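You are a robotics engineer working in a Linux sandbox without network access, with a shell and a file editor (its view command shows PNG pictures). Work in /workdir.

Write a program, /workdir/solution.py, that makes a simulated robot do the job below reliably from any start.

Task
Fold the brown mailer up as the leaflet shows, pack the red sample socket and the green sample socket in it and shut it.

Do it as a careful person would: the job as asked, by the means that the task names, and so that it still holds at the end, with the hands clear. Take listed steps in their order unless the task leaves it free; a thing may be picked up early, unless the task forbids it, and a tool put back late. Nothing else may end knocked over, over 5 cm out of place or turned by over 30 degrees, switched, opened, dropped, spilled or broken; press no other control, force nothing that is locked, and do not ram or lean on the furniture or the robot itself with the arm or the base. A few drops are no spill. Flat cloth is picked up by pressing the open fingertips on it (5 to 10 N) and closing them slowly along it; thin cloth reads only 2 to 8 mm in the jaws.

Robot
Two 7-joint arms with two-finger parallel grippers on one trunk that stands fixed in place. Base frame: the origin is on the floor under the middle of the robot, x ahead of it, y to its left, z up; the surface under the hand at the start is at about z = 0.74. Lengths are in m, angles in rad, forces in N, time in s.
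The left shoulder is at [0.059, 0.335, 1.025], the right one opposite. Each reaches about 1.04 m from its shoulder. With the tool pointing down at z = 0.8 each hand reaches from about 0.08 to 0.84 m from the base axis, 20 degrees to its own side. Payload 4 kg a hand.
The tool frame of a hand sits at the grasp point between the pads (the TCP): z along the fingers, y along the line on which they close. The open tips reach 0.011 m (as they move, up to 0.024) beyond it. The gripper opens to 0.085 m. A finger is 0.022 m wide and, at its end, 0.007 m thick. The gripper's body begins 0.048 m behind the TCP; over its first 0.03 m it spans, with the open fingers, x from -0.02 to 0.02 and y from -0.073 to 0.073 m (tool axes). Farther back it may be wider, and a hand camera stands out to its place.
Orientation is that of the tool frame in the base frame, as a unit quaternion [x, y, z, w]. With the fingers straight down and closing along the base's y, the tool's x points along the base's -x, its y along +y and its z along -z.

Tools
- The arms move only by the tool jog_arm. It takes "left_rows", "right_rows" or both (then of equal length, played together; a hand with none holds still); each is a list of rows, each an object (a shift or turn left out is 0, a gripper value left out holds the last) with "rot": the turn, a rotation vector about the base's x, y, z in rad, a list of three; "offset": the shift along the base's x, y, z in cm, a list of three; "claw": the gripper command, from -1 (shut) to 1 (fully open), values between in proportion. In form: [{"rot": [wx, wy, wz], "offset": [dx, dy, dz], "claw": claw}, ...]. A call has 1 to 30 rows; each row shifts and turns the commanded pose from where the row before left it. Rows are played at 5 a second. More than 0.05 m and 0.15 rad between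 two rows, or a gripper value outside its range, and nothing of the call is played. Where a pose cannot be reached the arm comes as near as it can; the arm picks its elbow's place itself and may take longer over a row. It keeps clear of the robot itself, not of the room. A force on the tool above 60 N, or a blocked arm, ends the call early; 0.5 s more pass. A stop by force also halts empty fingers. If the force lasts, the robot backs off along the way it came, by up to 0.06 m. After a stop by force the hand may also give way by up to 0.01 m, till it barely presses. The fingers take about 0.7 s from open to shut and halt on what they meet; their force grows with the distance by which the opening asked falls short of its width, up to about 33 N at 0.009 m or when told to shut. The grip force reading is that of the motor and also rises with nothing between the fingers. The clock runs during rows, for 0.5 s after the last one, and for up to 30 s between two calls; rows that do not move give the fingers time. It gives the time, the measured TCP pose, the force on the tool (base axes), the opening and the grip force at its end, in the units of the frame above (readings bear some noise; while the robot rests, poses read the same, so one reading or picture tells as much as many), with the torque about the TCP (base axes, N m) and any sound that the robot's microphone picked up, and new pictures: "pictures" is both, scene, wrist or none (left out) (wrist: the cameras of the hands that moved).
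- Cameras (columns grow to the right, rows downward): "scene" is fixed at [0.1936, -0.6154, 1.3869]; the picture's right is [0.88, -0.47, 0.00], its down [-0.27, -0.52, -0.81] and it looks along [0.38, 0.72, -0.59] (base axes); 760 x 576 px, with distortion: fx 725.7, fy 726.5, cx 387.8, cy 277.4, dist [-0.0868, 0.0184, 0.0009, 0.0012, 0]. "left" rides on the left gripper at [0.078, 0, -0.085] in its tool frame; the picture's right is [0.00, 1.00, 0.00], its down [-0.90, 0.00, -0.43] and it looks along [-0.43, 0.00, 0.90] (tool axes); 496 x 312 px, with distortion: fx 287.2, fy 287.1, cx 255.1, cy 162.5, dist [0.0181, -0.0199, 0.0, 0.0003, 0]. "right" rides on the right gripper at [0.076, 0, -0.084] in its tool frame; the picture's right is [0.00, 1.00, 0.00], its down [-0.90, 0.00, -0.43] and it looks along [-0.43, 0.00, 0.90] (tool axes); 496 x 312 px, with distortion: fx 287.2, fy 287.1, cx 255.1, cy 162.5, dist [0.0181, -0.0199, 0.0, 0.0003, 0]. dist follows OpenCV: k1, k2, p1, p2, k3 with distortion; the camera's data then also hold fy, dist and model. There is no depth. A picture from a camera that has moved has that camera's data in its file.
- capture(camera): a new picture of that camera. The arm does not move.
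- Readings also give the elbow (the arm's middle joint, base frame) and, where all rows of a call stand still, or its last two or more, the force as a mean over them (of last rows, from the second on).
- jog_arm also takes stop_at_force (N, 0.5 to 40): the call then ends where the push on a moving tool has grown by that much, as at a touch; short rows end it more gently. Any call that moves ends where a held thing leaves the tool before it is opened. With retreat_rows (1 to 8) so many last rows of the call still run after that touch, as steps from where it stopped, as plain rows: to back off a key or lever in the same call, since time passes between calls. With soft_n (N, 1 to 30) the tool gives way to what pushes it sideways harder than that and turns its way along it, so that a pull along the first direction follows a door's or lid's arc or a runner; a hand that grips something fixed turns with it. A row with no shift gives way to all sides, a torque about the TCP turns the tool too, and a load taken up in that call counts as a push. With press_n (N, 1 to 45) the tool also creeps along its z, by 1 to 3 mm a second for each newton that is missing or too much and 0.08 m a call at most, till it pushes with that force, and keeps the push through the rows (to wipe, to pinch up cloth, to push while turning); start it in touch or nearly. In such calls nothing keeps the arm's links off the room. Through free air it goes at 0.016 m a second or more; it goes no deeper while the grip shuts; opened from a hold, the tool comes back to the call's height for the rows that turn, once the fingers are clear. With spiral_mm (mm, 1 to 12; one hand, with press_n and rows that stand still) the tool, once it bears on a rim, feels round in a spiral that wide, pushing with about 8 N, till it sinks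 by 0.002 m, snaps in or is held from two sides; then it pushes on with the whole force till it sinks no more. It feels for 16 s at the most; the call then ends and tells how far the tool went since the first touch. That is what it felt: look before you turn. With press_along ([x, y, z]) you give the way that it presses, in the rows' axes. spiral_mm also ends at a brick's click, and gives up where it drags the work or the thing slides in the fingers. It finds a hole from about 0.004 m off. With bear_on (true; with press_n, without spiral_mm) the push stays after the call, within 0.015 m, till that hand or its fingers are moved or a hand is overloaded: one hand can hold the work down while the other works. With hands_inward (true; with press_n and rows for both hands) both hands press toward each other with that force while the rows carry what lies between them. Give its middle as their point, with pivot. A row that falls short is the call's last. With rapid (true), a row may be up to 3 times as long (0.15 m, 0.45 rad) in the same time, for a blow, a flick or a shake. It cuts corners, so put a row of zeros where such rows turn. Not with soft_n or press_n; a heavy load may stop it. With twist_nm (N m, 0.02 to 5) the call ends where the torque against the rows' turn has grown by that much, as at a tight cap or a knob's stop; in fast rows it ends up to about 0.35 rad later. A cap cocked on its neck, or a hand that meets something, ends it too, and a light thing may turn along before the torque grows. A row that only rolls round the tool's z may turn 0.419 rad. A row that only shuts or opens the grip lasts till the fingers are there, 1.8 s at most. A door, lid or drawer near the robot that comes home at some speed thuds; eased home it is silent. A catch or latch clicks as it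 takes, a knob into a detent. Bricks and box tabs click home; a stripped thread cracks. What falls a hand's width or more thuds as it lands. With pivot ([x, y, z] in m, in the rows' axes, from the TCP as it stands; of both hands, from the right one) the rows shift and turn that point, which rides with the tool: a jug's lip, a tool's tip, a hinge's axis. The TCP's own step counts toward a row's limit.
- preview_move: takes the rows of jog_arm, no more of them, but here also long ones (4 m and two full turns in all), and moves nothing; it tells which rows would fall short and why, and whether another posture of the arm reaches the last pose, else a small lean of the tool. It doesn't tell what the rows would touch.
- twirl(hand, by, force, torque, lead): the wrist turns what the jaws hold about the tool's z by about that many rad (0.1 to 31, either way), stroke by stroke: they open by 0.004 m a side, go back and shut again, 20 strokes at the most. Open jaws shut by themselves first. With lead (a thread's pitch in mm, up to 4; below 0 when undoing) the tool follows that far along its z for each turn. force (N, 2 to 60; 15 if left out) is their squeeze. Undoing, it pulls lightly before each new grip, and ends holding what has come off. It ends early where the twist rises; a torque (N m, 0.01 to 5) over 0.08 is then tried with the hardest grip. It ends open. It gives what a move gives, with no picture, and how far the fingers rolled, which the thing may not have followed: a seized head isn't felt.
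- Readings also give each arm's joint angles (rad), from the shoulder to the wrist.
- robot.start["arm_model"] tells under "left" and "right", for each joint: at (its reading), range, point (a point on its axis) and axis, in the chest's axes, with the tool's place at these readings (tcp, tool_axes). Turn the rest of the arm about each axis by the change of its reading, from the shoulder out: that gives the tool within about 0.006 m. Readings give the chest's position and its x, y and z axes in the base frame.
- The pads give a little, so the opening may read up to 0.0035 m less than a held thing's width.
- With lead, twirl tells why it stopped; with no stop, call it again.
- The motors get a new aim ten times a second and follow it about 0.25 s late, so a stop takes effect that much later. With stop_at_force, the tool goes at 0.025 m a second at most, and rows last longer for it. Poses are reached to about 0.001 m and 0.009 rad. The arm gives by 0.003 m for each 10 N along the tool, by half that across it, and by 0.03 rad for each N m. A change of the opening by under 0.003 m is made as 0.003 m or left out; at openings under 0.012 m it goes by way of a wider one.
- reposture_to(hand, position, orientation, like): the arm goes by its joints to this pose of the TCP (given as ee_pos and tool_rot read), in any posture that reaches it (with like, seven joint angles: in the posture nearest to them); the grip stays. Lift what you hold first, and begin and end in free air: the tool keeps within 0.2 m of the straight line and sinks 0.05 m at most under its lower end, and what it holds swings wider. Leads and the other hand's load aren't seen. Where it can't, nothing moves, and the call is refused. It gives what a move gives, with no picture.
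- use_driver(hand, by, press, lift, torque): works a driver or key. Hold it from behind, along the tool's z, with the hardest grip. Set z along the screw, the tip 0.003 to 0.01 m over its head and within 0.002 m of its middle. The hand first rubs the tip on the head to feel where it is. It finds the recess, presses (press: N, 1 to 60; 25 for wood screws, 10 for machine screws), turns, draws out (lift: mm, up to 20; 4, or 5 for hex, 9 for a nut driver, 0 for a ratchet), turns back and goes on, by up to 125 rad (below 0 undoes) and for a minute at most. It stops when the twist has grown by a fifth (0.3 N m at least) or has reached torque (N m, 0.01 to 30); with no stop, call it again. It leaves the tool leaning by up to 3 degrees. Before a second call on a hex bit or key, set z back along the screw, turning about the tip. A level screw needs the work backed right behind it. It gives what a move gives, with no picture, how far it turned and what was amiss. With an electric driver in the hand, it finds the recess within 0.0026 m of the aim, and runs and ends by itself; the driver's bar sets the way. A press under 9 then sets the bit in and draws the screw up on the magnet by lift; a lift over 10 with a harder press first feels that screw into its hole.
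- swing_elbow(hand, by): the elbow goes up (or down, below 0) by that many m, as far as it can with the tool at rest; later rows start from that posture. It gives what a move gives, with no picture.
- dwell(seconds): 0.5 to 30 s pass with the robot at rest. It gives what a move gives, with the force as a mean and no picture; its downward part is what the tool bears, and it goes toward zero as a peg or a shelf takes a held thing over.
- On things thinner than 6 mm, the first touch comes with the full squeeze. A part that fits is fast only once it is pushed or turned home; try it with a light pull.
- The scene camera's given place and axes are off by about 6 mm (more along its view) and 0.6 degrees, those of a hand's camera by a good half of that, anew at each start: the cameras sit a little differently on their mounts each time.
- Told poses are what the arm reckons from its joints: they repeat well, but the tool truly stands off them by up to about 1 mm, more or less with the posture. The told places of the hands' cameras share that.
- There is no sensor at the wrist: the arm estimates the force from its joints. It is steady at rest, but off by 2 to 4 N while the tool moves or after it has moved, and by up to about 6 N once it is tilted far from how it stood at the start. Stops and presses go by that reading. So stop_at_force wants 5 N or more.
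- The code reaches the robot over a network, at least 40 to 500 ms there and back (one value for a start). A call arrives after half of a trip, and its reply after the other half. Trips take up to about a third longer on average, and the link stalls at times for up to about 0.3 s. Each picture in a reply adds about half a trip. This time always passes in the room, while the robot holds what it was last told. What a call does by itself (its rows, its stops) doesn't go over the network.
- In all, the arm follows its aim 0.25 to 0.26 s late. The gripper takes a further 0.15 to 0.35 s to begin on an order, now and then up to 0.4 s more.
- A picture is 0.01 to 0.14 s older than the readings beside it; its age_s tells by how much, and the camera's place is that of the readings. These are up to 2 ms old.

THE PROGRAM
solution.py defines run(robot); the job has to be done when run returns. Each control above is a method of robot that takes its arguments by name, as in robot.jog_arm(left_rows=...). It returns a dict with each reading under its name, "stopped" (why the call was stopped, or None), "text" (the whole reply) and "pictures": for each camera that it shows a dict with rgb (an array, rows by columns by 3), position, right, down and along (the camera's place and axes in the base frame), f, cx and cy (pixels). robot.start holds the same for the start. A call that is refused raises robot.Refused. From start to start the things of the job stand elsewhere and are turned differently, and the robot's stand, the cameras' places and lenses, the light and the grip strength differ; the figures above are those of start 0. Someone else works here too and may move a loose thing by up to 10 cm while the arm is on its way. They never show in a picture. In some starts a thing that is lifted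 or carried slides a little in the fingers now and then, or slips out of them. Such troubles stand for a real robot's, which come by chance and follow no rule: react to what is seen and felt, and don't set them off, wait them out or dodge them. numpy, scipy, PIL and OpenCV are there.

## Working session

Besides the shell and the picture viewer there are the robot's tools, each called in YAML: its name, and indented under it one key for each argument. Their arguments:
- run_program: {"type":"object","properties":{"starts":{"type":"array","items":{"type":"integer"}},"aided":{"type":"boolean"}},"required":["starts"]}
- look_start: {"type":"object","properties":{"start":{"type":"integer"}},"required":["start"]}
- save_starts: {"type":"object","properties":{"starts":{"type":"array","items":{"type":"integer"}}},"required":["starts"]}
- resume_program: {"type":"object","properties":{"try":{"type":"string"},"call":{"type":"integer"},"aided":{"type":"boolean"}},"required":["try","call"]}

Start 0 reads:
clock: 0.0
left_ee_pos: [0.4889, 0.2378, 1.0271]
left_tool_rot: [-0.001, 1.0, 0.0, 0.0]
left_ft_force: [0.0, 0.0, 0.0]
left_moment: [0.0, 0.0, 0.0]
left_opening: 0.0853
left_gripper_force: 0.1
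left_joint angles: [-0.106, 0.368, -0.454, 1.506, 0.164, 1.304, 2.777]
left_elbow: [0.2071, 0.3521, 1.418]
right_ee_pos: [0.4353, -0.1491, 1.0651]
right_tool_rot: [0.0, 1.0, 0.001, 0.001]
right_ft_force: [0.0, 0.0, 0.0]
right_moment: [0.0, 0.0, 0.0]
right_opening: 0.0853
right_gripper_force: 0.0
right_joint angles: [-0.066, 0.335, -0.721, 1.478, 0.222, 1.408, 2.48]
right_elbow: [0.1939, -0.346, 1.4227]
chest position: [-0.0001, 0.0001, 1.0248]
chest axes: [[1.0, 0.0004, 0.0], [-0.0004, 1.0, 0.0], [0.0, 0.0, 1.0]]
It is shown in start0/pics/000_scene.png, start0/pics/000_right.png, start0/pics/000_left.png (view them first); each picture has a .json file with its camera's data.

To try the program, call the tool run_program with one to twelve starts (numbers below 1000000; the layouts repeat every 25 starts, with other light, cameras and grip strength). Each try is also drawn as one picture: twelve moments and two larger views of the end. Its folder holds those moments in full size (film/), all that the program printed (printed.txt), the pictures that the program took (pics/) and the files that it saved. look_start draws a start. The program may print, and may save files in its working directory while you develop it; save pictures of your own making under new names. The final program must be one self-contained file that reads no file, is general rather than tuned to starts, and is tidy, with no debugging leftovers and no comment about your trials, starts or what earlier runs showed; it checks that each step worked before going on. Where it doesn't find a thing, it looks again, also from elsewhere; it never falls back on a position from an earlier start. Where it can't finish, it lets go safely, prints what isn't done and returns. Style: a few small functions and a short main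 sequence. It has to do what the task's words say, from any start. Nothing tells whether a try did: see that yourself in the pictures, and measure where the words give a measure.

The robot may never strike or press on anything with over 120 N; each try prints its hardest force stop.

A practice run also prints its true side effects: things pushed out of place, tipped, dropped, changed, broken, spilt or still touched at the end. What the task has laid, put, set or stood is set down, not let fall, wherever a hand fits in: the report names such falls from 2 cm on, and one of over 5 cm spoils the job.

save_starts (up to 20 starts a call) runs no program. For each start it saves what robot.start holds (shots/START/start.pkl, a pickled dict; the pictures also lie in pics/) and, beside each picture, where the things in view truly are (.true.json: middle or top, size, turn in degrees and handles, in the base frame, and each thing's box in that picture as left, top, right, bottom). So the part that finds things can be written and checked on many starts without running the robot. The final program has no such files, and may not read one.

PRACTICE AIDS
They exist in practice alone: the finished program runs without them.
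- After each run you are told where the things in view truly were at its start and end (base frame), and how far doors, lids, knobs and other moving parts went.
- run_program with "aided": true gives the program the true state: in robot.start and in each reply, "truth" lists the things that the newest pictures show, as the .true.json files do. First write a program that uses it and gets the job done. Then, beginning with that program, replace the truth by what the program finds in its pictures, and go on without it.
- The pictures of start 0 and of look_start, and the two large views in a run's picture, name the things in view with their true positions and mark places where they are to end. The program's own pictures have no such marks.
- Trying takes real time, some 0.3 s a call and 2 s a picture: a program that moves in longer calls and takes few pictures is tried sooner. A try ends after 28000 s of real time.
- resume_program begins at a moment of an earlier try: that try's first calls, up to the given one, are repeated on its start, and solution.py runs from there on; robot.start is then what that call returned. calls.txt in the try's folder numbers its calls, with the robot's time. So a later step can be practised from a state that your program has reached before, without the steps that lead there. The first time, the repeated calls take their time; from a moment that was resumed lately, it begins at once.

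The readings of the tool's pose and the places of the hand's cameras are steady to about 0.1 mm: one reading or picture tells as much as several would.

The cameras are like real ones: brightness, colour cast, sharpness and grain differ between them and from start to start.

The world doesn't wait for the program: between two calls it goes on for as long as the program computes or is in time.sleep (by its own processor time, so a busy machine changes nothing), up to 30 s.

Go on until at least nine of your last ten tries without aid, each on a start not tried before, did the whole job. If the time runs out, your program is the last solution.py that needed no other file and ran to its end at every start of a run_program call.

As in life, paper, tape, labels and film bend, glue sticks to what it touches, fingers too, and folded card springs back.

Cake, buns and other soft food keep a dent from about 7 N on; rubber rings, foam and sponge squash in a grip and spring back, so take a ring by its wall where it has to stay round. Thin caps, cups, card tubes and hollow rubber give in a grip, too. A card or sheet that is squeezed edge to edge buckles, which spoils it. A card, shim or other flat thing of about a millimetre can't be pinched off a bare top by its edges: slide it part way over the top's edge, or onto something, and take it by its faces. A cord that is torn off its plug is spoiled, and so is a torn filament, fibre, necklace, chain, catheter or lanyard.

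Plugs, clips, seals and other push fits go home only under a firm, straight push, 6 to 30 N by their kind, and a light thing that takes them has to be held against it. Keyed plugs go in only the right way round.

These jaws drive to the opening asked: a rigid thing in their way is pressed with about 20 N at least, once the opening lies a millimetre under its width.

```bash
cd /workdir; ls -laR . | head -50; cat start0/pics/*.json; nproc; free -g; python3 -V
```

```text
.:
total 16
drwxr-xr-x  4 agent agent 4096 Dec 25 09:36 .
drwxr-xr-x 22 root  root  4096 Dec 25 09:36 ..
drwxr-xr-x  2 agent agent 4096 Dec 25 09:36 pics
drwxr-xr-x  3 agent agent 4096 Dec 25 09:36 start0

./pics:
total 8
drwxr-xr-x 2 agent agent 4096 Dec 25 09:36 .
drwxr-xr-x 4 agent agent 4096 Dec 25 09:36 ..

./start0:
total 12
drwxr-xr-x 3 agent agent 4096 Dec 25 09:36 .
drwxr-xr-x 4 agent agent 4096 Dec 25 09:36 ..
drwxr-xr-x 2 agent agent 4096 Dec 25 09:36 pics

./start0/pics:
total 1132
drwxr-xr-x 2 agent agent   4096 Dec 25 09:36 .
drwxr-xr-x 3 agent agent   4096 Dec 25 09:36 ..
-rw-r--r-- 1 agent agent    271 Jan  1  1970 000_left.json
-rw-r--r-- 1 agent agent 217800 Jan  1  1970 000_left.png
-rw-r--r-- 1 agent agent    272 Jan  1  1970 000_right.json
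-rw-r--r-- 1 agent agent 199093 Jan  1  1970 000_right.png
-rw-r--r-- 1 agent agent    277 Jan  1  1970 000_scene.json
-rw-r--r-- 1 agent agent 714203 Jan  1  1970 000_scene.png
{"position": [0.4104, 0.2374, 1.1128], "right": [-0.0013, 1.0, -0.0001], "down": [0.9022, 0.0012, 0.4313], "along": [0.4313, 0.0005, -0.9022], "f": 287.2, "cx": 255.1, "cy": 162.5, "fy": 287.1, "dist": [0.0181, -0.0199, 0.0, 0.0003, 0], "model": "radial", "age_s": 0.055}{"position": [0.3601, -0.1496, 1.1494], "right": [-0.0001, 1.0, 0.0014], "down": [0.9019, -0.0004, 0.4321], "along": [0.4321, 0.0013, -0.9019], "f": 287.2, "cx": 255.1, "cy": 162.5, "fy": 287.1, "dist": [0.0181, -0.0199, 0.0, 0.0003, 0], "model": "radial", "age_s": 0.023}{"position": [0.1936, -0.6154, 1.3869], "right": [0.8841, -0.4674, 0.0], "down": [-0.2738, -0.5179, -0.8105], "along": [0.3788, 0.7165, -0.5858], "f": 725.7, "cx": 387.8, "cy": 277.4, "fy": 726.5, "dist": [-0.0868, 0.0184, 0.0009, 0.0012, 0], "model": "radial", "age_s": 0.068}2
               total        used        free      shared  buff/cache   available
Mem:               3           0           3           0           0           3
Swap:              0           0           0
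Python 3.13.15
```

View /workdir/start0/pics/000_scene.png

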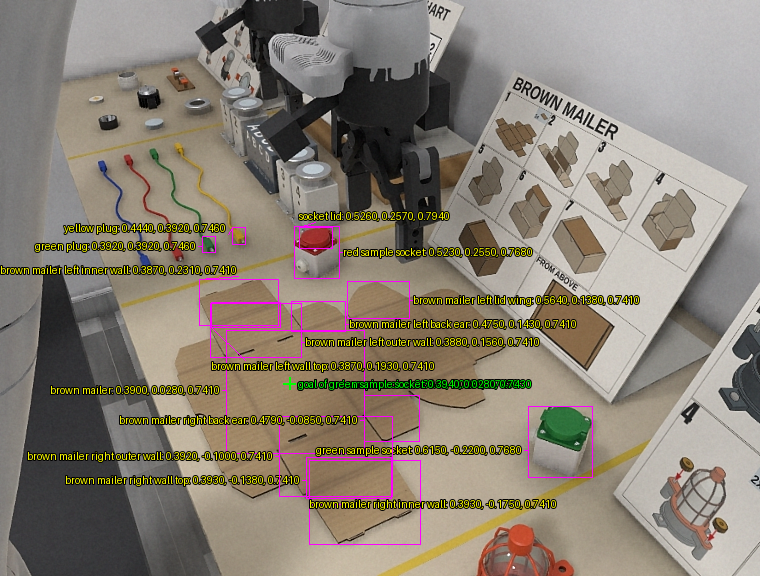

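View /workdir/start0/pics/000_right.png

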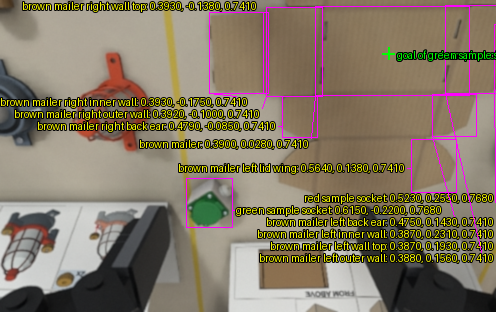

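View /workdir/start0/pics/000_left.png

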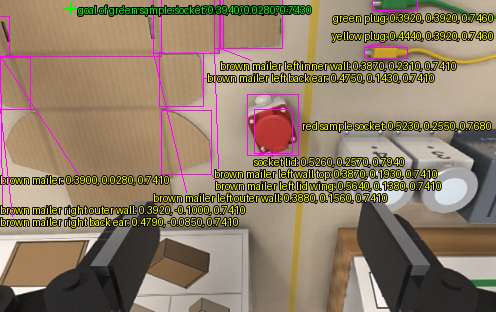

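save_starts:
  starts: [0,1,2,3,4,5,6,7,8,9,10,11,12]

```text
shots/0: start.pkl, pics/000_scene.true.json, pics/000_right.true.json, pics/000_left.true.json
shots/1: start.pkl, pics/000_scene.true.json, pics/000_right.true.json, pics/000_left.true.json
shots/2: start.pkl, pics/000_scene.true.json, pics/000_right.true.json, pics/000_left.true.json
shots/3: start.pkl, pics/000_scene.true.json, pics/000_right.true.json, pics/000_left.true.json
shots/4: start.pkl, pics/000_scene.true.json, pics/000_right.true.json, pics/000_left.true.json
shots/5: start.pkl, pics/000_scene.true.json, pics/000_right.true.json, pics/000_left.true.json
shots/6: start.pkl, pics/000_scene.true.json, pics/000_right.true.json, pics/000_left.true.json
shots/7: start.pkl, pics/000_scene.true.json, pics/000_right.true.json, pics/000_left.true.json
shots/8: start.pkl, pics/000_scene.true.json, pics/000_right.true.json, pics/000_left.true.json
shots/9: start.pkl, pics/000_scene.true.json, pics/000_right.true.json, pics/000_left.true.json
shots/10: start.pkl, pics/000_scene.true.json, pics/000_right.true.json, pics/000_left.true.json
shots/11: start.pkl, pics/000_scene.true.json, pics/000_right.true.json, pics/000_left.true.json
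shots/12: start.pkl, pics/000_scene.true.json, pics/000_right.true.json, pics/000_left.true.json
```

save_starts:
  starts: [13,14,15,16,17,18,19,20,21,22,23,24]

```text
shots/13: start.pkl, pics/000_scene.true.json, pics/000_right.true.json, pics/000_left.true.json
shots/14: start.pkl, pics/000_scene.true.json, pics/000_right.true.json, pics/000_left.true.json
shots/15: start.pkl, pics/000_scene.true.json, pics/000_right.true.json, pics/000_left.true.json
shots/16: start.pkl, pics/000_scene.true.json, pics/000_right.true.json, pics/000_left.true.json
shots/17: start.pkl, pics/000_scene.true.json, pics/000_right.true.json, pics/000_left.true.json
shots/18: start.pkl, pics/000_scene.true.json, pics/000_right.true.json, pics/000_left.true.json
shots/19: start.pkl, pics/000_scene.true.json, pics/000_right.true.json, pics/000_left.true.json
shots/20: start.pkl, pics/000_scene.true.json, pics/000_right.true.json, pics/000_left.true.json
shots/21: start.pkl, pics/000_scene.true.json, pics/000_right.true.json, pics/000_left.true.json
shots/22: start.pkl, pics/000_scene.true.json, pics/000_right.true.json, pics/000_left.true.json
shots/23: start.pkl, pics/000_scene.true.json, pics/000_right.true.json, pics/000_left.true.json
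shots/24: start.pkl, pics/000_scene.true.json, pics/000_right.true.json, pics/000_left.true.json
```

```bash
cd /workdir; ls -R shots/0; cat shots/0/pics/000_scene.true.json; python3 -c "
import pickle
d=pickle.load(open('shots/0/start.pkl','rb'))
for k,v in d.items():
    if k=='pictures':
        for c,p in v.items(): print(c,{a:(b if a!='rgb' else b.shape) for a,b in p.items()})
    else: print(k,':',v)
"
```

```text
shots/0:
pics
start.pkl

shots/0/pics:
000_left.json
000_left.png
000_left.true.json
000_right.json
000_right.png
000_right.true.json
000_scene.json
000_scene.png
000_scene.true.json
{"time_s": 0.0, "things": [{"name": "brown mailer", "centre": [0.39, 0.028, 0.741], "size": [0.186, 0.108, 0.003], "yaw": -89.0, "tilt": 0, "foot_top_z": [0.74, 0.743], "box": [226, 330, 364, 453]}, {"name": "red sample socket", "centre": [0.523, 0.255, 0.768], "size": [0.05, 0.064, 0.056], "yaw": -69.0, "tilt": 0, "foot_top_z": [0.74, 0.796], "box": [294, 226, 339, 278]}, {"name": "brown mailer inside", "top": [0.394, 0.028, 0.743], "size": [0.142, 0.081], "yaw": -89.0}, {"name": "green sample socket", "centre": [0.615, -0.22, 0.768], "size": [0.05, 0.064, 0.056], "yaw": -145.0, "tilt": 0, "foot_top_z": [0.74, 0.796], "box": [528, 406, 592, 477]}, {"name": "socket lid", "centre": [0.526, 0.257, 0.794], "handles": [[0.505, 0.249, 0.794]], "moves": "turns", "axis": [-0.35, 0.94, 0.0], "pivot": [0.549, 0.266, 0.793], "now": -0.0, "shut_open": [0.0, 115.0], "box": [299, 227, 332, 248]}, {"name": "brown mailer left back ear", "centre": [0.475, 0.143, 0.741], "handles": [[0.471, 0.161, 0.741]], "moves": "turns", "axis": [1.0, 0.02, 0.0], "pivot": [0.478, 0.119, 0.741], "now": 0.0, "shut_open": [90.0, 0.0], "box": [291, 301, 345, 331]}, {"name": "brown mailer left inner wall", "centre":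 [0.387, 0.231, 0.741], "handles": [[0.386, 0.257, 0.741]], "moves": "turns", "axis": [1.0, 0.02, 0.0], "pivot": [0.387, 0.197, 0.741], "now": 0.0, "shut_open": [90.0, 0.0], "box": [199, 279, 278, 325]}, {"name": "brown mailer left wall top", "centre": [0.387, 0.193, 0.741], "moves": "turns", "axis": [1.0, 0.02, 0.0], "pivot": [0.388, 0.19, 0.741], "now": 0.0, "shut_open": [90.0, 0.0], "box": [211, 302, 280, 327]}, {"name": "brown mailer left lid wing", "centre": [0.564, 0.138, 0.741], "handles": [[0.573, 0.165, 0.741]], "moves": "turns", "axis": [1.0, 0.02, 0.0], "pivot": [0.563, 0.112, 0.741], "now": 0.0, "shut_open": [90.0, 0.0], "box": [347, 281, 409, 318]}, {"name": "brown mailer left outer wall", "centre": [0.388, 0.156, 0.741], "moves": "turns", "axis": [1.0, 0.02, 0.0], "pivot": [0.389, 0.121, 0.741], "now": -0.0, "shut_open": [90.0, 0.0], "box": [210, 303, 301, 357]}, {"name": "yellow plug", "centre": [0.444, 0.392, 0.746], "size": [0.013, 0.013, 0.05], "yaw": 90.0, "tilt": 90, "foot_top_z": [0.74, 0.753], "box": [232, 227, 245, 244]}, {"name": "brown mailer right wall top", "centre": [0.393, -0.138, 0.741], "moves": "turns", "axis": [-1.0, -0.02, 0.0], "pivot": [0.393, -0.135, 0.741], "now": 0.0, "shut_open": [90.0, 0.0], "box": [306, 457, 391, 498]}, {"name": "brown mailer right inner wall", "centre": [0.393, -0.175, 0.741], "handles": [[0.394, -0.202, 0.741]], "moves": "turns", "axis": [-1.0, -0.02, 0.0], "pivot": [0.393, -0.141, 0.741], "now": 0.0, "shut_open": [90.0, 0.0], "box": [309, 460, 420, 544]}, {"name": "brown mailer right outer wall", "centre": [0.392, -0.1, 0.741], "moves": "turns", "axis": [-1.0, -0.02, 0.0], "pivot": [0.392, -0.066, 0.741], "now": -0.0, "shut_open": [90.0, 0.0], "box": [279, 416, 392, 496]}, {"name": "brown mailer right back ear",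 "centre": [0.479, -0.085, 0.741], "handles": [[0.476, -0.103, 0.741]], "moves": "turns", "axis": [-1.0, -0.02, 0.0], "pivot": [0.481, -0.061, 0.741], "now": 0.0, "shut_open": [90.0, 0.0], "box": [364, 395, 419, 441]}, {"name": "green plug", "centre": [0.392, 0.392, 0.746], "size": [0.013, 0.013, 0.05], "yaw": 90.0, "tilt": 90, "foot_top_z": [0.74, 0.753], "box": [202, 236, 215, 252]}]}stopped : None
text : clock: 0.0
left_ee_pos: [0.4889, 0.2378, 1.0271]
left_tool_rot: [-0.001, 1.0, 0.0, 0.0]
left_ft_force: [0.0, 0.0, 0.0]
left_moment: [0.0, 0.0, 0.0]
left_opening: 0.0853
left_gripper_force: 0.1
left_joint angles: [-0.106, 0.368, -0.454, 1.506, 0.164, 1.304, 2.777]
left_elbow: [0.2071, 0.3521, 1.418]
right_ee_pos: [0.4353, -0.1491, 1.0651]
right_tool_rot: [0.0, 1.0, 0.001, 0.001]
right_ft_force: [0.0, 0.0, 0.0]
right_moment: [0.0, 0.0, 0.0]
right_opening: 0.0853
right_gripper_force: 0.0
right_joint angles: [-0.066, 0.335, -0.721, 1.478, 0.222, 1.408, 2.48]
right_elbow: [0.1939, -0.346, 1.4227]
chest position: [-0.0001, 0.0001, 1.0248]
chest axes: [[1.0, 0.0004, 0.0], [-0.0004, 1.0, 0.0], [0.0, 0.0, 1.0]]
clock : 0.0
left_ee_pos : [0.4889, 0.2378, 1.0271]
left_tool_rot : [-0.001, 1.0, 0.0, 0.0]
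left_ft_force : [0.0, 0.0, 0.0]
left_moment : [0.0, 0.0, 0.0]
left_opening : 0.0853
left_gripper_force : 0.1
left_joint angles : [-0.106, 0.368, -0.454, 1.506, 0.164, 1.304, 2.777]
left_elbow : [0.2071, 0.3521, 1.418]
right_ee_pos : [0.4353, -0.1491, 1.0651]
right_tool_rot : [0.0, 1.0, 0.001, 0.001]
right_ft_force : [0.0, 0.0, 0.0]
right_moment : [0.0, 0.0, 0.0]
right_opening : 0.0853
right_gripper_force : 0.0
right_joint angles : [-0.066, 0.335, -0.721, 1.478, 0.222, 1.408, 2.48]
right_elbow : [0.1939, -0.346, 1.4227]
chest position : [-0.0001, 0.0001, 1.0248]
chest axes : [[1.0, 0.0004, 0.0], [-0.0004, 1.0, 0.0], [0.0, 0.0, 1.0]]
scene {'position': array([ 0.1936, -0.6154,  1.3869]), 'right': array([ 0.8841, -0.4674,  0.    ]), 'down': array([-0.2738, -0.5179, -0.8105]), 'along': array([ 0.3788,  0.7165, -0.5858]), 'f': 725.7, 'cx': 387.8, 'cy': 277.4, 'fy': 726.5, 'dist': array([-0.0868,  0.0184,  0.0009,  0.0012,  0.    ]), 'model': 'radial', 'age_s': 0.068, 'rgb': (576, 760, 3)}
right {'position': array([ 0.3601, -0.1496,  1.1494]), 'right': array([-1.0e-04,  1.0e+00,  1.4e-03]), 'down': array([ 9.019e-01, -4.000e-04,  4.321e-01]), 'along': array([ 0.4321,  0.0013, -0.9019]), 'f': 287.2, 'cx': 255.1, 'cy': 162.5, 'fy': 287.1, 'dist': array([ 0.0181, -0.0199,  0.    ,  0.0003,  0.    ]), 'model': 'radial', 'age_s': 0.023, 'rgb': (312, 496, 3)}
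left {'position': array([0.4104, 0.2374, 1.1128]), 'right': array([-1.3e-03,  1.0e+00, -1.0e-04]), 'down': array([0.9022, 0.0012, 0.4313]), 'along': array([ 4.313e-01,  5.000e-04, -9.022e-01]), 'f': 287.2, 'cx': 255.1, 'cy': 162.5, 'fy': 287.1, 'dist': array([ 0.0181, -0.0199,  0.    ,  0.0003,  0.    ]), 'model': 'radial', 'age_s': 0.055, 'rgb': (312, 496, 3)}
arm_model : {'left': {'at': [-0.10629, 0.36861, -0.45361, 1.50622, 0.16476, 1.30428, 2.77664], 'range': [[-3.05433, 3.05433], [-2.19911, 2.19911], [-3.05433, 3.05433], [0.03491, 2.53073], [-3.05433, 3.05433], [-2.04204, 2.04204], [-3.05433, 3.05433]], 'point': [[0.06, 0.33, -0.1284], [0.0594, 0.3353, 0.0], [0.1341, 0.3497, 0.1962], [0.2075, 0.3518, 0.3935], [0.3935, 0.2742, 0.3397], [0.4889, 0.2376, 0.3118], [0.4889, 0.2375, 0.1444]], 'axis': [[0.0, 0.0, -1.0], [-0.1061, 0.9944, 0.0], [0.3583, 0.0382, 0.9328], [0.3111, 0.9372, -0.1579], [0.9015, -0.3436, -0.263], [0.3562, 0.9344, 0.0004], [0.0004, 0.0002, -1.0]], 'slides': [False, False, False, False, False, False, False], 'tcp': [0.489, 0.2375, 0.0023], 'tool_axes': [[-1.0, -0.0007, -0.0004], [-0.0007, 1.0, 0.0002], [0.0004, 0.0002, -1.0]]}, 'right': {'at': [-0.0658, 0.33563, -0.72012, 1.47864, 0.22166, 1.40866, 2.47959], 'range': [[-3.05433, 3.05433], [-2.19911, 2.19911], [-3.05433, 3.05433], [0.03491, 2.53073], [-3.05433, 3.05433], [-2.04204, 2.04204], [-3.05433, 3.05433]], 'point': [[0.06, -0.33, -0.1284], [0.0596, -0.3354, 0.0], [0.1284, -0.3463, 0.1986], [0.1939, -0.3458, 0.3987], [0.3525, -0.2143, 0.3668], [0.4349, -0.1499, 0.3499], [0.435, -0.1495, 0.1824]], 'axis': [[0.0, 0.0, 1.0], [0.0657, 0.9978, 0.0], [-0.3286, 0.0216, -0.9442], [-0.5719, 0.791, 0.2172], [-0.7787, -0.6068, 0.1596], [-0.6146, 0.7888, 0.0001], [-0.0014, -0.0013, 1.0]], 'slides': [False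, False, False, False, False, False, False], 'tcp': [0.4352, -0.1493, 0.0404], 'tool_axes': [[-1.0, 0.0, -0.0014], [0.0, 1.0, 0.0013], [0.0014, 0.0013, -1.0]]}}
```

```bash
cd /workdir; mkdir -p v; python3 -c "
import pickle,cv2,numpy as np
d=pickle.load(open('shots/0/start.pkl','rb'))
im=d['pictures']['scene']['rgb'][:,:,::-1]
cv2.imwrite('v/s0.png',cv2.resize(im,None,fx=2,fy=2,interpolation=cv2.INTER_CUBIC))
cv2.imwrite('v/leaf.png',cv2.resize(im[60:410,430:760],None,fx=4,fy=4,interpolation=cv2.INTER_CUBIC))
"
python3 - <<'E'
import json,glob
for s in range(25):
    seen={}
    for c in ['scene','left','right']:
        for t in json.load(open(f'/workdir/shots/{s}/pics/000_{c}.true.json'))['things']:
            seen[t['name']]=t
    print(s,[(n,t['centre'],t.get('size'),t.get('yaw')) for n,t in seen.items() if n in('brown mailer','red sample socket','green sample socket')])
    print('    ',[n for n in seen if 'mailer' not in n])
E
```

```text
0 [('brown mailer', [0.39, 0.028, 0.741], [0.186, 0.108, 0.003], -89.0), ('red sample socket', [0.523, 0.255, 0.768], [0.05, 0.064, 0.056], -69.0), ('green sample socket', [0.615, -0.22, 0.768], [0.05, 0.064, 0.056], -145.0)]
     ['red sample socket', 'green sample socket', 'socket lid', 'yellow plug', 'green plug']
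1 [('brown mailer', [0.349, 0.032, 0.741], [0.186, 0.108, 0.003], -97.0), ('red sample socket', [0.615, 0.235, 0.768], [0.05, 0.064, 0.056], -149.0), ('green sample socket', [0.591, -0.215, 0.768], [0.05, 0.064, 0.056], -58.0)]
     ['red sample socket', 'green sample socket', 'socket lid', 'caged glass']
2 [('brown mailer', [0.396, 0.013, 0.741], [0.186, 0.108, 0.003], -101.0), ('red sample socket', [0.65, 0.268, 0.768], [0.05, 0.064, 0.056], -33.0), ('green sample socket', [0.564, -0.221, 0.768], [0.05, 0.064, 0.056], 143.0)]
     ['red sample socket', 'green sample socket', 'socket lid', 'caged glass', 'red plug', 'green plug']
3 [('brown mailer', [0.367, 0.206, 0.741], [0.186, 0.108, 0.003], -68.0), ('red sample socket', [0.581, 0.404, 0.768], [0.05, 0.064, 0.056], 105.0), ('green sample socket', [0.469, -0.099, 0.768], [0.05, 0.064, 0.056], -55.0)]
     ['red sample socket', 'green sample socket', 'socket lid', 'yellow plug', 'green plug']
4 [('brown mailer', [0.327, 0.096, 0.741], [0.186, 0.108, 0.003], -94.0), ('red sample socket', [0.451, 0.312, 0.768], [0.05, 0.064, 0.056], 171.0), ('green sample socket', [0.465, -0.138, 0.768], [0.05, 0.064, 0.056], 105.0)]
     ['red sample socket', 'green sample socket', 'socket lid', 'yellow plug', 'green plug']
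5 [('brown mailer', [0.395, 0.037, 0.741], [0.186, 0.108, 0.003], -86.0), ('red sample socket', [0.522, 0.271, 0.768], [0.05, 0.064, 0.056], -152.0), ('green sample socket', [0.526, -0.193, 0.768], [0.05, 0.064, 0.056], -18.0)]
     ['red sample socket', 'green sample socket', 'socket lid', 'caged glass']
6 [('brown mailer', [0.465, 0.051, 0.741], [0.186, 0.108, 0.003], -86.0), ('red sample socket', [0.671, 0.252, 0.768], [0.05, 0.064, 0.056], 142.0), ('green sample socket', [0.711, -0.238, 0.768], [0.05, 0.064, 0.056], -140.0)]
     ['red sample socket', 'green sample socket', 'caged glass', 'thumb nut', 'socket lid', 'green plug']
7 [('brown mailer', [0.419, -0.062, 0.741], [0.186, 0.108, 0.003], -102.0), ('red sample socket', [0.588, 0.143, 0.768], [0.05, 0.064, 0.056], -72.0), ('green sample socket', [0.649, -0.28, 0.768], [0.05, 0.064, 0.056], -94.0)]
     ['red sample socket', 'green sample socket', 'socket lid', 'yellow plug', 'green plug', 'caged glass']
8 [('brown mailer', [0.507, 0.011, 0.741], [0.186, 0.108, 0.003], -90.0), ('red sample socket', [0.67, 0.226, 0.768], [0.05, 0.064, 0.056], 45.0), ('green sample socket', [0.629, -0.244, 0.768], [0.05, 0.064, 0.056], 173.0)]
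     ['red sample socket', 'green sample socket', 'blackened bulb', 'new bulb', 'bulb holder', 'socket lid', 'scrap tray', 'green plug', 'yellow plug']
9 [('brown mailer', [0.451, 0.112, 0.741], [0.186, 0.108, 0.003], -105.0), ('red sample socket', [0.618, 0.325, 0.768], [0.05, 0.064, 0.056], 62.0), ('green sample socket', [0.636, -0.136, 0.768], [0.05, 0.064, 0.056], 4.0)]
     ['red sample socket', 'green sample socket', 'socket lid', 'yellow plug', 'green plug', 'red plug']
10 [('brown mailer', [0.467, -0.087, 0.741], [0.186, 0.108, 0.003], -88.0), ('red sample socket', [0.593, 0.155, 0.768], [0.05, 0.064, 0.056], -105.0), ('green sample socket', [0.74, -0.304, 0.768], [0.05, 0.064, 0.056], -26.0)]
     ['red sample socket', 'green sample socket', 'socket lid', 'yellow plug', 'green plug']
11 [('brown mailer', [0.325, 0.025, 0.741], [0.186, 0.108, 0.003], -79.0), ('red sample socket', [0.602, 0.233, 0.768], [0.05, 0.064, 0.056], 128.0), ('green sample socket', [0.528, -0.239, 0.768], [0.05, 0.064, 0.056], 135.0)]
     ['red sample socket', 'green sample socket', 'socket lid', 'caged glass']
12 [('brown mailer', [0.447, 0.08, 0.741], [0.186, 0.108, 0.003], -98.0), ('red sample socket', [0.568, 0.309, 0.768], [0.05, 0.064, 0.056], 43.0), ('green sample socket', [0.655, -0.176, 0.768], [0.05, 0.064, 0.056], 30.0)]
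     ['red sample socket', 'green sample socket', 'socket lid', 'green plug', 'yellow plug', 'blackened bulb', 'red plug', 'new bulb', 'blue plug', 'bulb holder', 'scrap tray']
13 [('brown mailer', [0.484, -0.017, 0.741], [0.186, 0.108, 0.003], -120.0), ('red sample socket', [0.67, 0.194, 0.768], [0.05, 0.064, 0.056], -81.0), ('green sample socket', [0.592, -0.279, 0.768], [0.05, 0.064, 0.056], 131.0)]
     ['red sample socket', 'green sample socket', 'socket lid', 'yellow plug', 'green plug']
14 [('brown mailer', [0.432, 0.062, 0.741], [0.186, 0.108, 0.003], -118.0), ('red sample socket', [0.755, 0.141, 0.768], [0.05, 0.064, 0.056], 104.0), ('green sample socket', [0.616, -0.241, 0.768], [0.05, 0.064, 0.056], -99.0)]
     ['red sample socket', 'green sample socket', 'socket lid', 'yellow plug', 'green plug', 'caged glass', 'red plug']
15 [('brown mailer', [0.436, 0.019, 0.741], [0.186, 0.108, 0.003], -105.0), ('red sample socket', [0.616, 0.261, 0.768], [0.05, 0.064, 0.056], -70.0), ('green sample socket', [0.563, -0.257, 0.768], [0.05, 0.064, 0.056], 87.0)]
     ['red sample socket', 'green sample socket', 'socket lid', 'yellow plug', 'green plug', 'caged glass']
16 [('brown mailer', [0.449, -0.038, 0.741], [0.186, 0.108, 0.003], -94.0), ('red sample socket', [0.595, 0.258, 0.768], [0.05, 0.064, 0.056], 153.0), ('green sample socket', [0.601, -0.26, 0.768], [0.05, 0.064, 0.056], 128.0)]
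     ['red sample socket', 'green sample socket', 'socket lid', 'green plug', 'yellow plug', 'red plug']
17 [('brown mailer', [0.404, -0.044, 0.741], [0.186, 0.108, 0.003], -100.0), ('red sample socket', [0.587, 0.258, 0.768], [0.05, 0.064, 0.056], 97.0), ('green sample socket', [0.66, -0.262, 0.768], [0.05, 0.064, 0.056], 135.0)]
     ['red sample socket', 'green sample socket', 'socket lid', 'caged glass']
18 [('brown mailer', [0.303, 0.088, 0.741], [0.186, 0.108, 0.003], -101.0), ('red sample socket', [0.468, 0.349, 0.768], [0.05, 0.064, 0.056], 77.0), ('green sample socket', [0.575, -0.112, 0.768], [0.05, 0.064, 0.056], -12.0)]
     ['red sample socket', 'green sample socket', 'socket lid', 'caged glass', 'lantern leaflet', 'yellow plug', 'new bulb', 'green plug', 'blackened bulb']
19 [('brown mailer', [0.415, 0.022, 0.741], [0.186, 0.108, 0.003], -86.0), ('red sample socket', [0.652, 0.168, 0.768], [0.05, 0.064, 0.056], 165.0), ('green sample socket', [0.539, -0.296, 0.768], [0.05, 0.064, 0.056], 4.0)]
     ['red sample socket', 'green sample socket', 'socket lid', 'caged glass', 'thumb nut']
20 [('brown mailer', [0.399, 0.031, 0.741], [0.186, 0.108, 0.003], -90.0), ('red sample socket', [0.625, 0.313, 0.768], [0.05, 0.064, 0.056], 120.0), ('green sample socket', [0.564, -0.223, 0.768], [0.05, 0.064, 0.056], 171.0)]
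     ['red sample socket', 'green sample socket', 'socket lid', 'caged glass', 'yellow plug', 'green plug', 'red plug']
21 [('brown mailer', [0.488, -0.019, 0.741], [0.186, 0.108, 0.003], -76.0), ('red sample socket', [0.749, 0.281, 0.768], [0.05, 0.064, 0.056], 14.0), ('green sample socket', [0.67, -0.219, 0.768], [0.05, 0.064, 0.056], -78.0)]
     ['red sample socket', 'green sample socket', 'caged glass', 'socket lid', 'thumb nut', 'new bulb', 'blue plug', 'red plug']
22 [('brown mailer', [0.336, 0.031, 0.741], [0.186, 0.108, 0.003], -106.0), ('red sample socket', [0.576, 0.287, 0.768], [0.05, 0.064, 0.056], 107.0), ('green sample socket', [0.57, -0.228, 0.768], [0.05, 0.064, 0.056], 159.0)]
     ['red sample socket', 'green sample socket', 'socket lid', 'yellow plug', 'green plug', 'caged glass']
23 [('brown mailer', [0.493, -0.079, 0.741], [0.186, 0.108, 0.003], -75.0), ('red sample socket', [0.642, 0.229, 0.768], [0.05, 0.064, 0.056], 16.0), ('green sample socket', [0.714, -0.227, 0.768], [0.05, 0.064, 0.056], -117.0)]
     ['red sample socket', 'green sample socket', 'blackened bulb', 'socket lid', 'new bulb', 'bulb holder', 'scrap tray', 'green plug', 'yellow plug', 'red plug']
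24 [('brown mailer', [0.41, 0.029, 0.741], [0.186, 0.108, 0.003], -66.0), ('red sample socket', [0.681, 0.275, 0.768], [0.05, 0.064, 0.056], -104.0), ('green sample socket', [0.634, -0.188, 0.768], [0.05, 0.064, 0.056], 23.0)]
     ['red sample socket', 'green sample socket', 'socket lid', 'caged glass', 'thumb nut', 'red plug', 'blue plug']
```

View /workdir/v/s0.png

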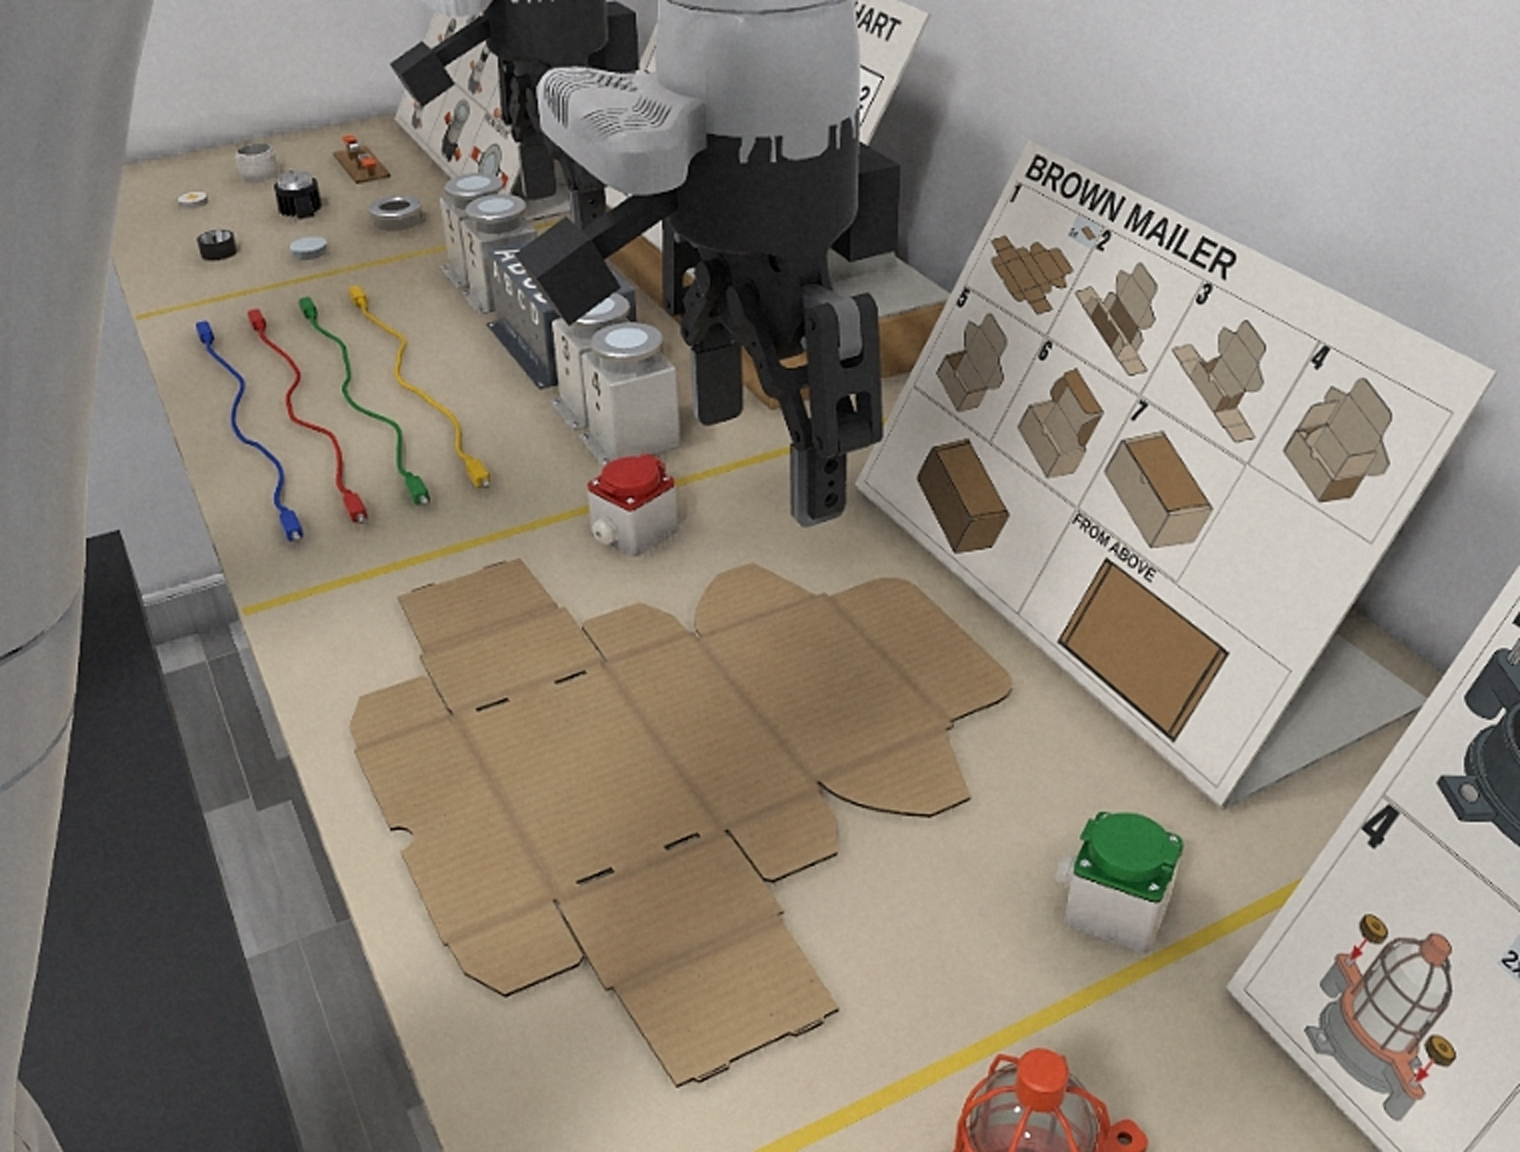

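View /workdir/v/leaf.png

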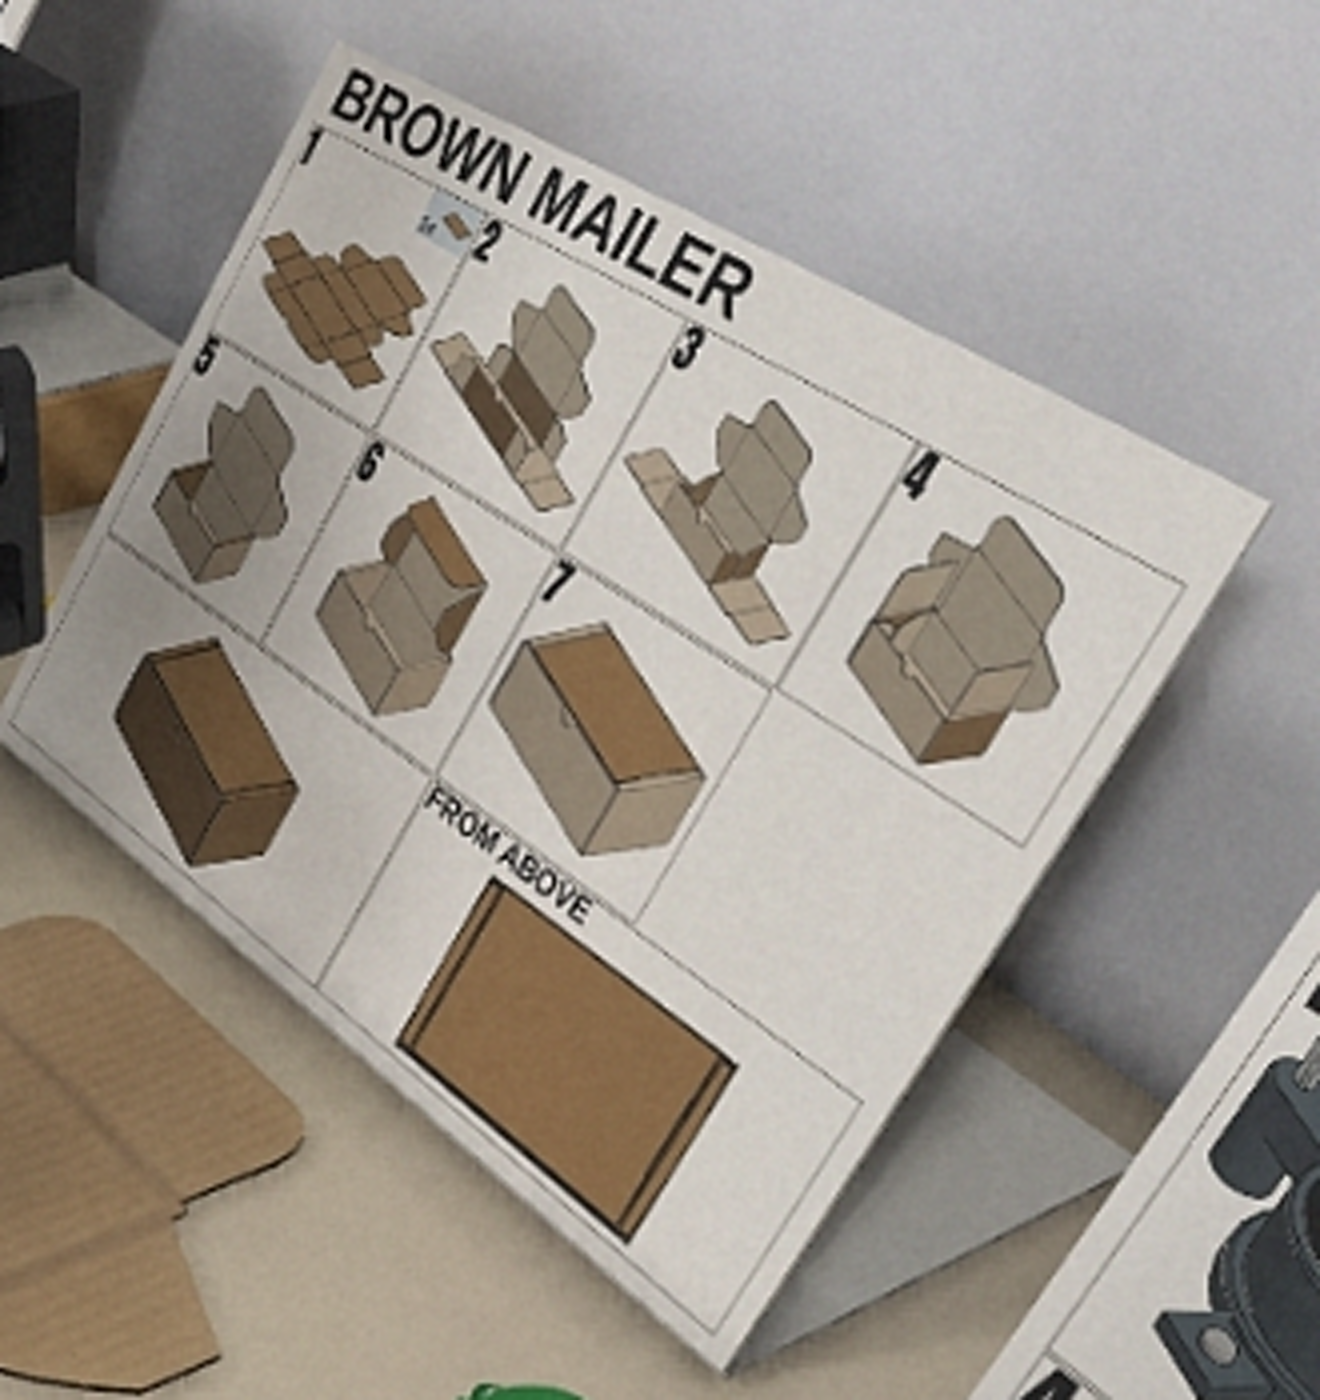

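```bash
cd /workdir; python3 - <<'E'
import pickle,cv2,numpy as np
for k in range(2):
    ims=[]
    for s in range(1+12*k,13+12*k):
        d=pickle.load(open(f'shots/{s}/start.pkl','rb'))
        im=d['pictures']['scene']['rgb'][:,:,::-1].copy()
        cv2.putText(im,str(s),(10,40),0,1.4,(0,0,255),3)
        ims.append(cv2.resize(im,(506,384),interpolation=cv2.INTER_AREA))
    cv2.imwrite(f'v/all{k}.png',np.vstack([np.hstack(ims[i*4:i*4+4]) for i in range(3)]))
E
python3 - <<'E'
import json
seen={}
for c in ['scene','left','right']:
    for t in json.load(open(f'/workdir/shots/8/pics/000_{c}.true.json'))['things']:
        seen[t['name']]=t
for n,t in seen.items():
    if 'mailer' in n or 'socket' in n:
        t.pop('box',None); print(t)
E
```

```text
{'name': 'brown mailer', 'centre': [0.507, 0.011, 0.741], 'size': [0.186, 0.108, 0.003], 'yaw': -90.0, 'tilt': 0, 'foot_top_z': [0.74, 0.743]}
{'name': 'red sample socket', 'centre': [0.67, 0.226, 0.768], 'size': [0.05, 0.064, 0.056], 'yaw': 45.0, 'tilt': 0, 'foot_top_z': [0.74, 0.796]}
{'name': 'brown mailer inside', 'top': [0.511, 0.011, 0.743], 'size': [0.142, 0.081], 'yaw': -90.0}
{'name': 'green sample socket', 'centre': [0.629, -0.244, 0.768], 'size': [0.05, 0.064, 0.056], 'yaw': 173.0, 'tilt': 0, 'foot_top_z': [0.74, 0.796]}
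{'name': 'brown mailer left wall top', 'centre': [0.507, 0.177, 0.741], 'moves': 'turns', 'axis': [1.0, 0.0, 0.0], 'pivot': [0.507, 0.174, 0.741], 'now': 0.0, 'shut_open': [90.0, 0.0]}
{'name': 'brown mailer left inner wall', 'centre': [0.507, 0.214, 0.741], 'handles': [[0.507, 0.241, 0.741]], 'moves': 'turns', 'axis': [1.0, 0.0, 0.0], 'pivot': [0.507, 0.18, 0.741], 'now': 0.0, 'shut_open': [90.0, 0.0]}
{'name': 'socket lid', 'centre': [0.667, 0.229, 0.794], 'handles': [[0.684, 0.213, 0.794]], 'moves': 'turns', 'axis': [-0.71, -0.7, 0.0], 'pivot': [0.65, 0.247, 0.793], 'now': -0.0, 'shut_open': [0.0, 115.0]}
{'name': 'brown mailer left outer wall', 'centre': [0.507, 0.139, 0.741], 'moves': 'turns', 'axis': [1.0, 0.0, 0.0], 'pivot': [0.507, 0.105, 0.741], 'now': -0.0, 'shut_open': [90.0, 0.0]}
{'name': 'brown mailer left back ear', 'centre': [0.594, 0.125, 0.741], 'handles': [[0.59, 0.143, 0.741]], 'moves': 'turns', 'axis': [1.0, 0.0, 0.0], 'pivot': [0.596, 0.101, 0.741], 'now': 0.0, 'shut_open': [90.0, 0.0]}
{'name': 'brown mailer left front ear', 'centre': [0.42, 0.125, 0.741], 'handles': [[0.424, 0.143, 0.741]], 'moves': 'turns', 'axis': [1.0, 0.0, 0.0], 'pivot': [0.418, 0.101, 0.741], 'now': -0.0, 'shut_open': [90.0, 0.0]}
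```

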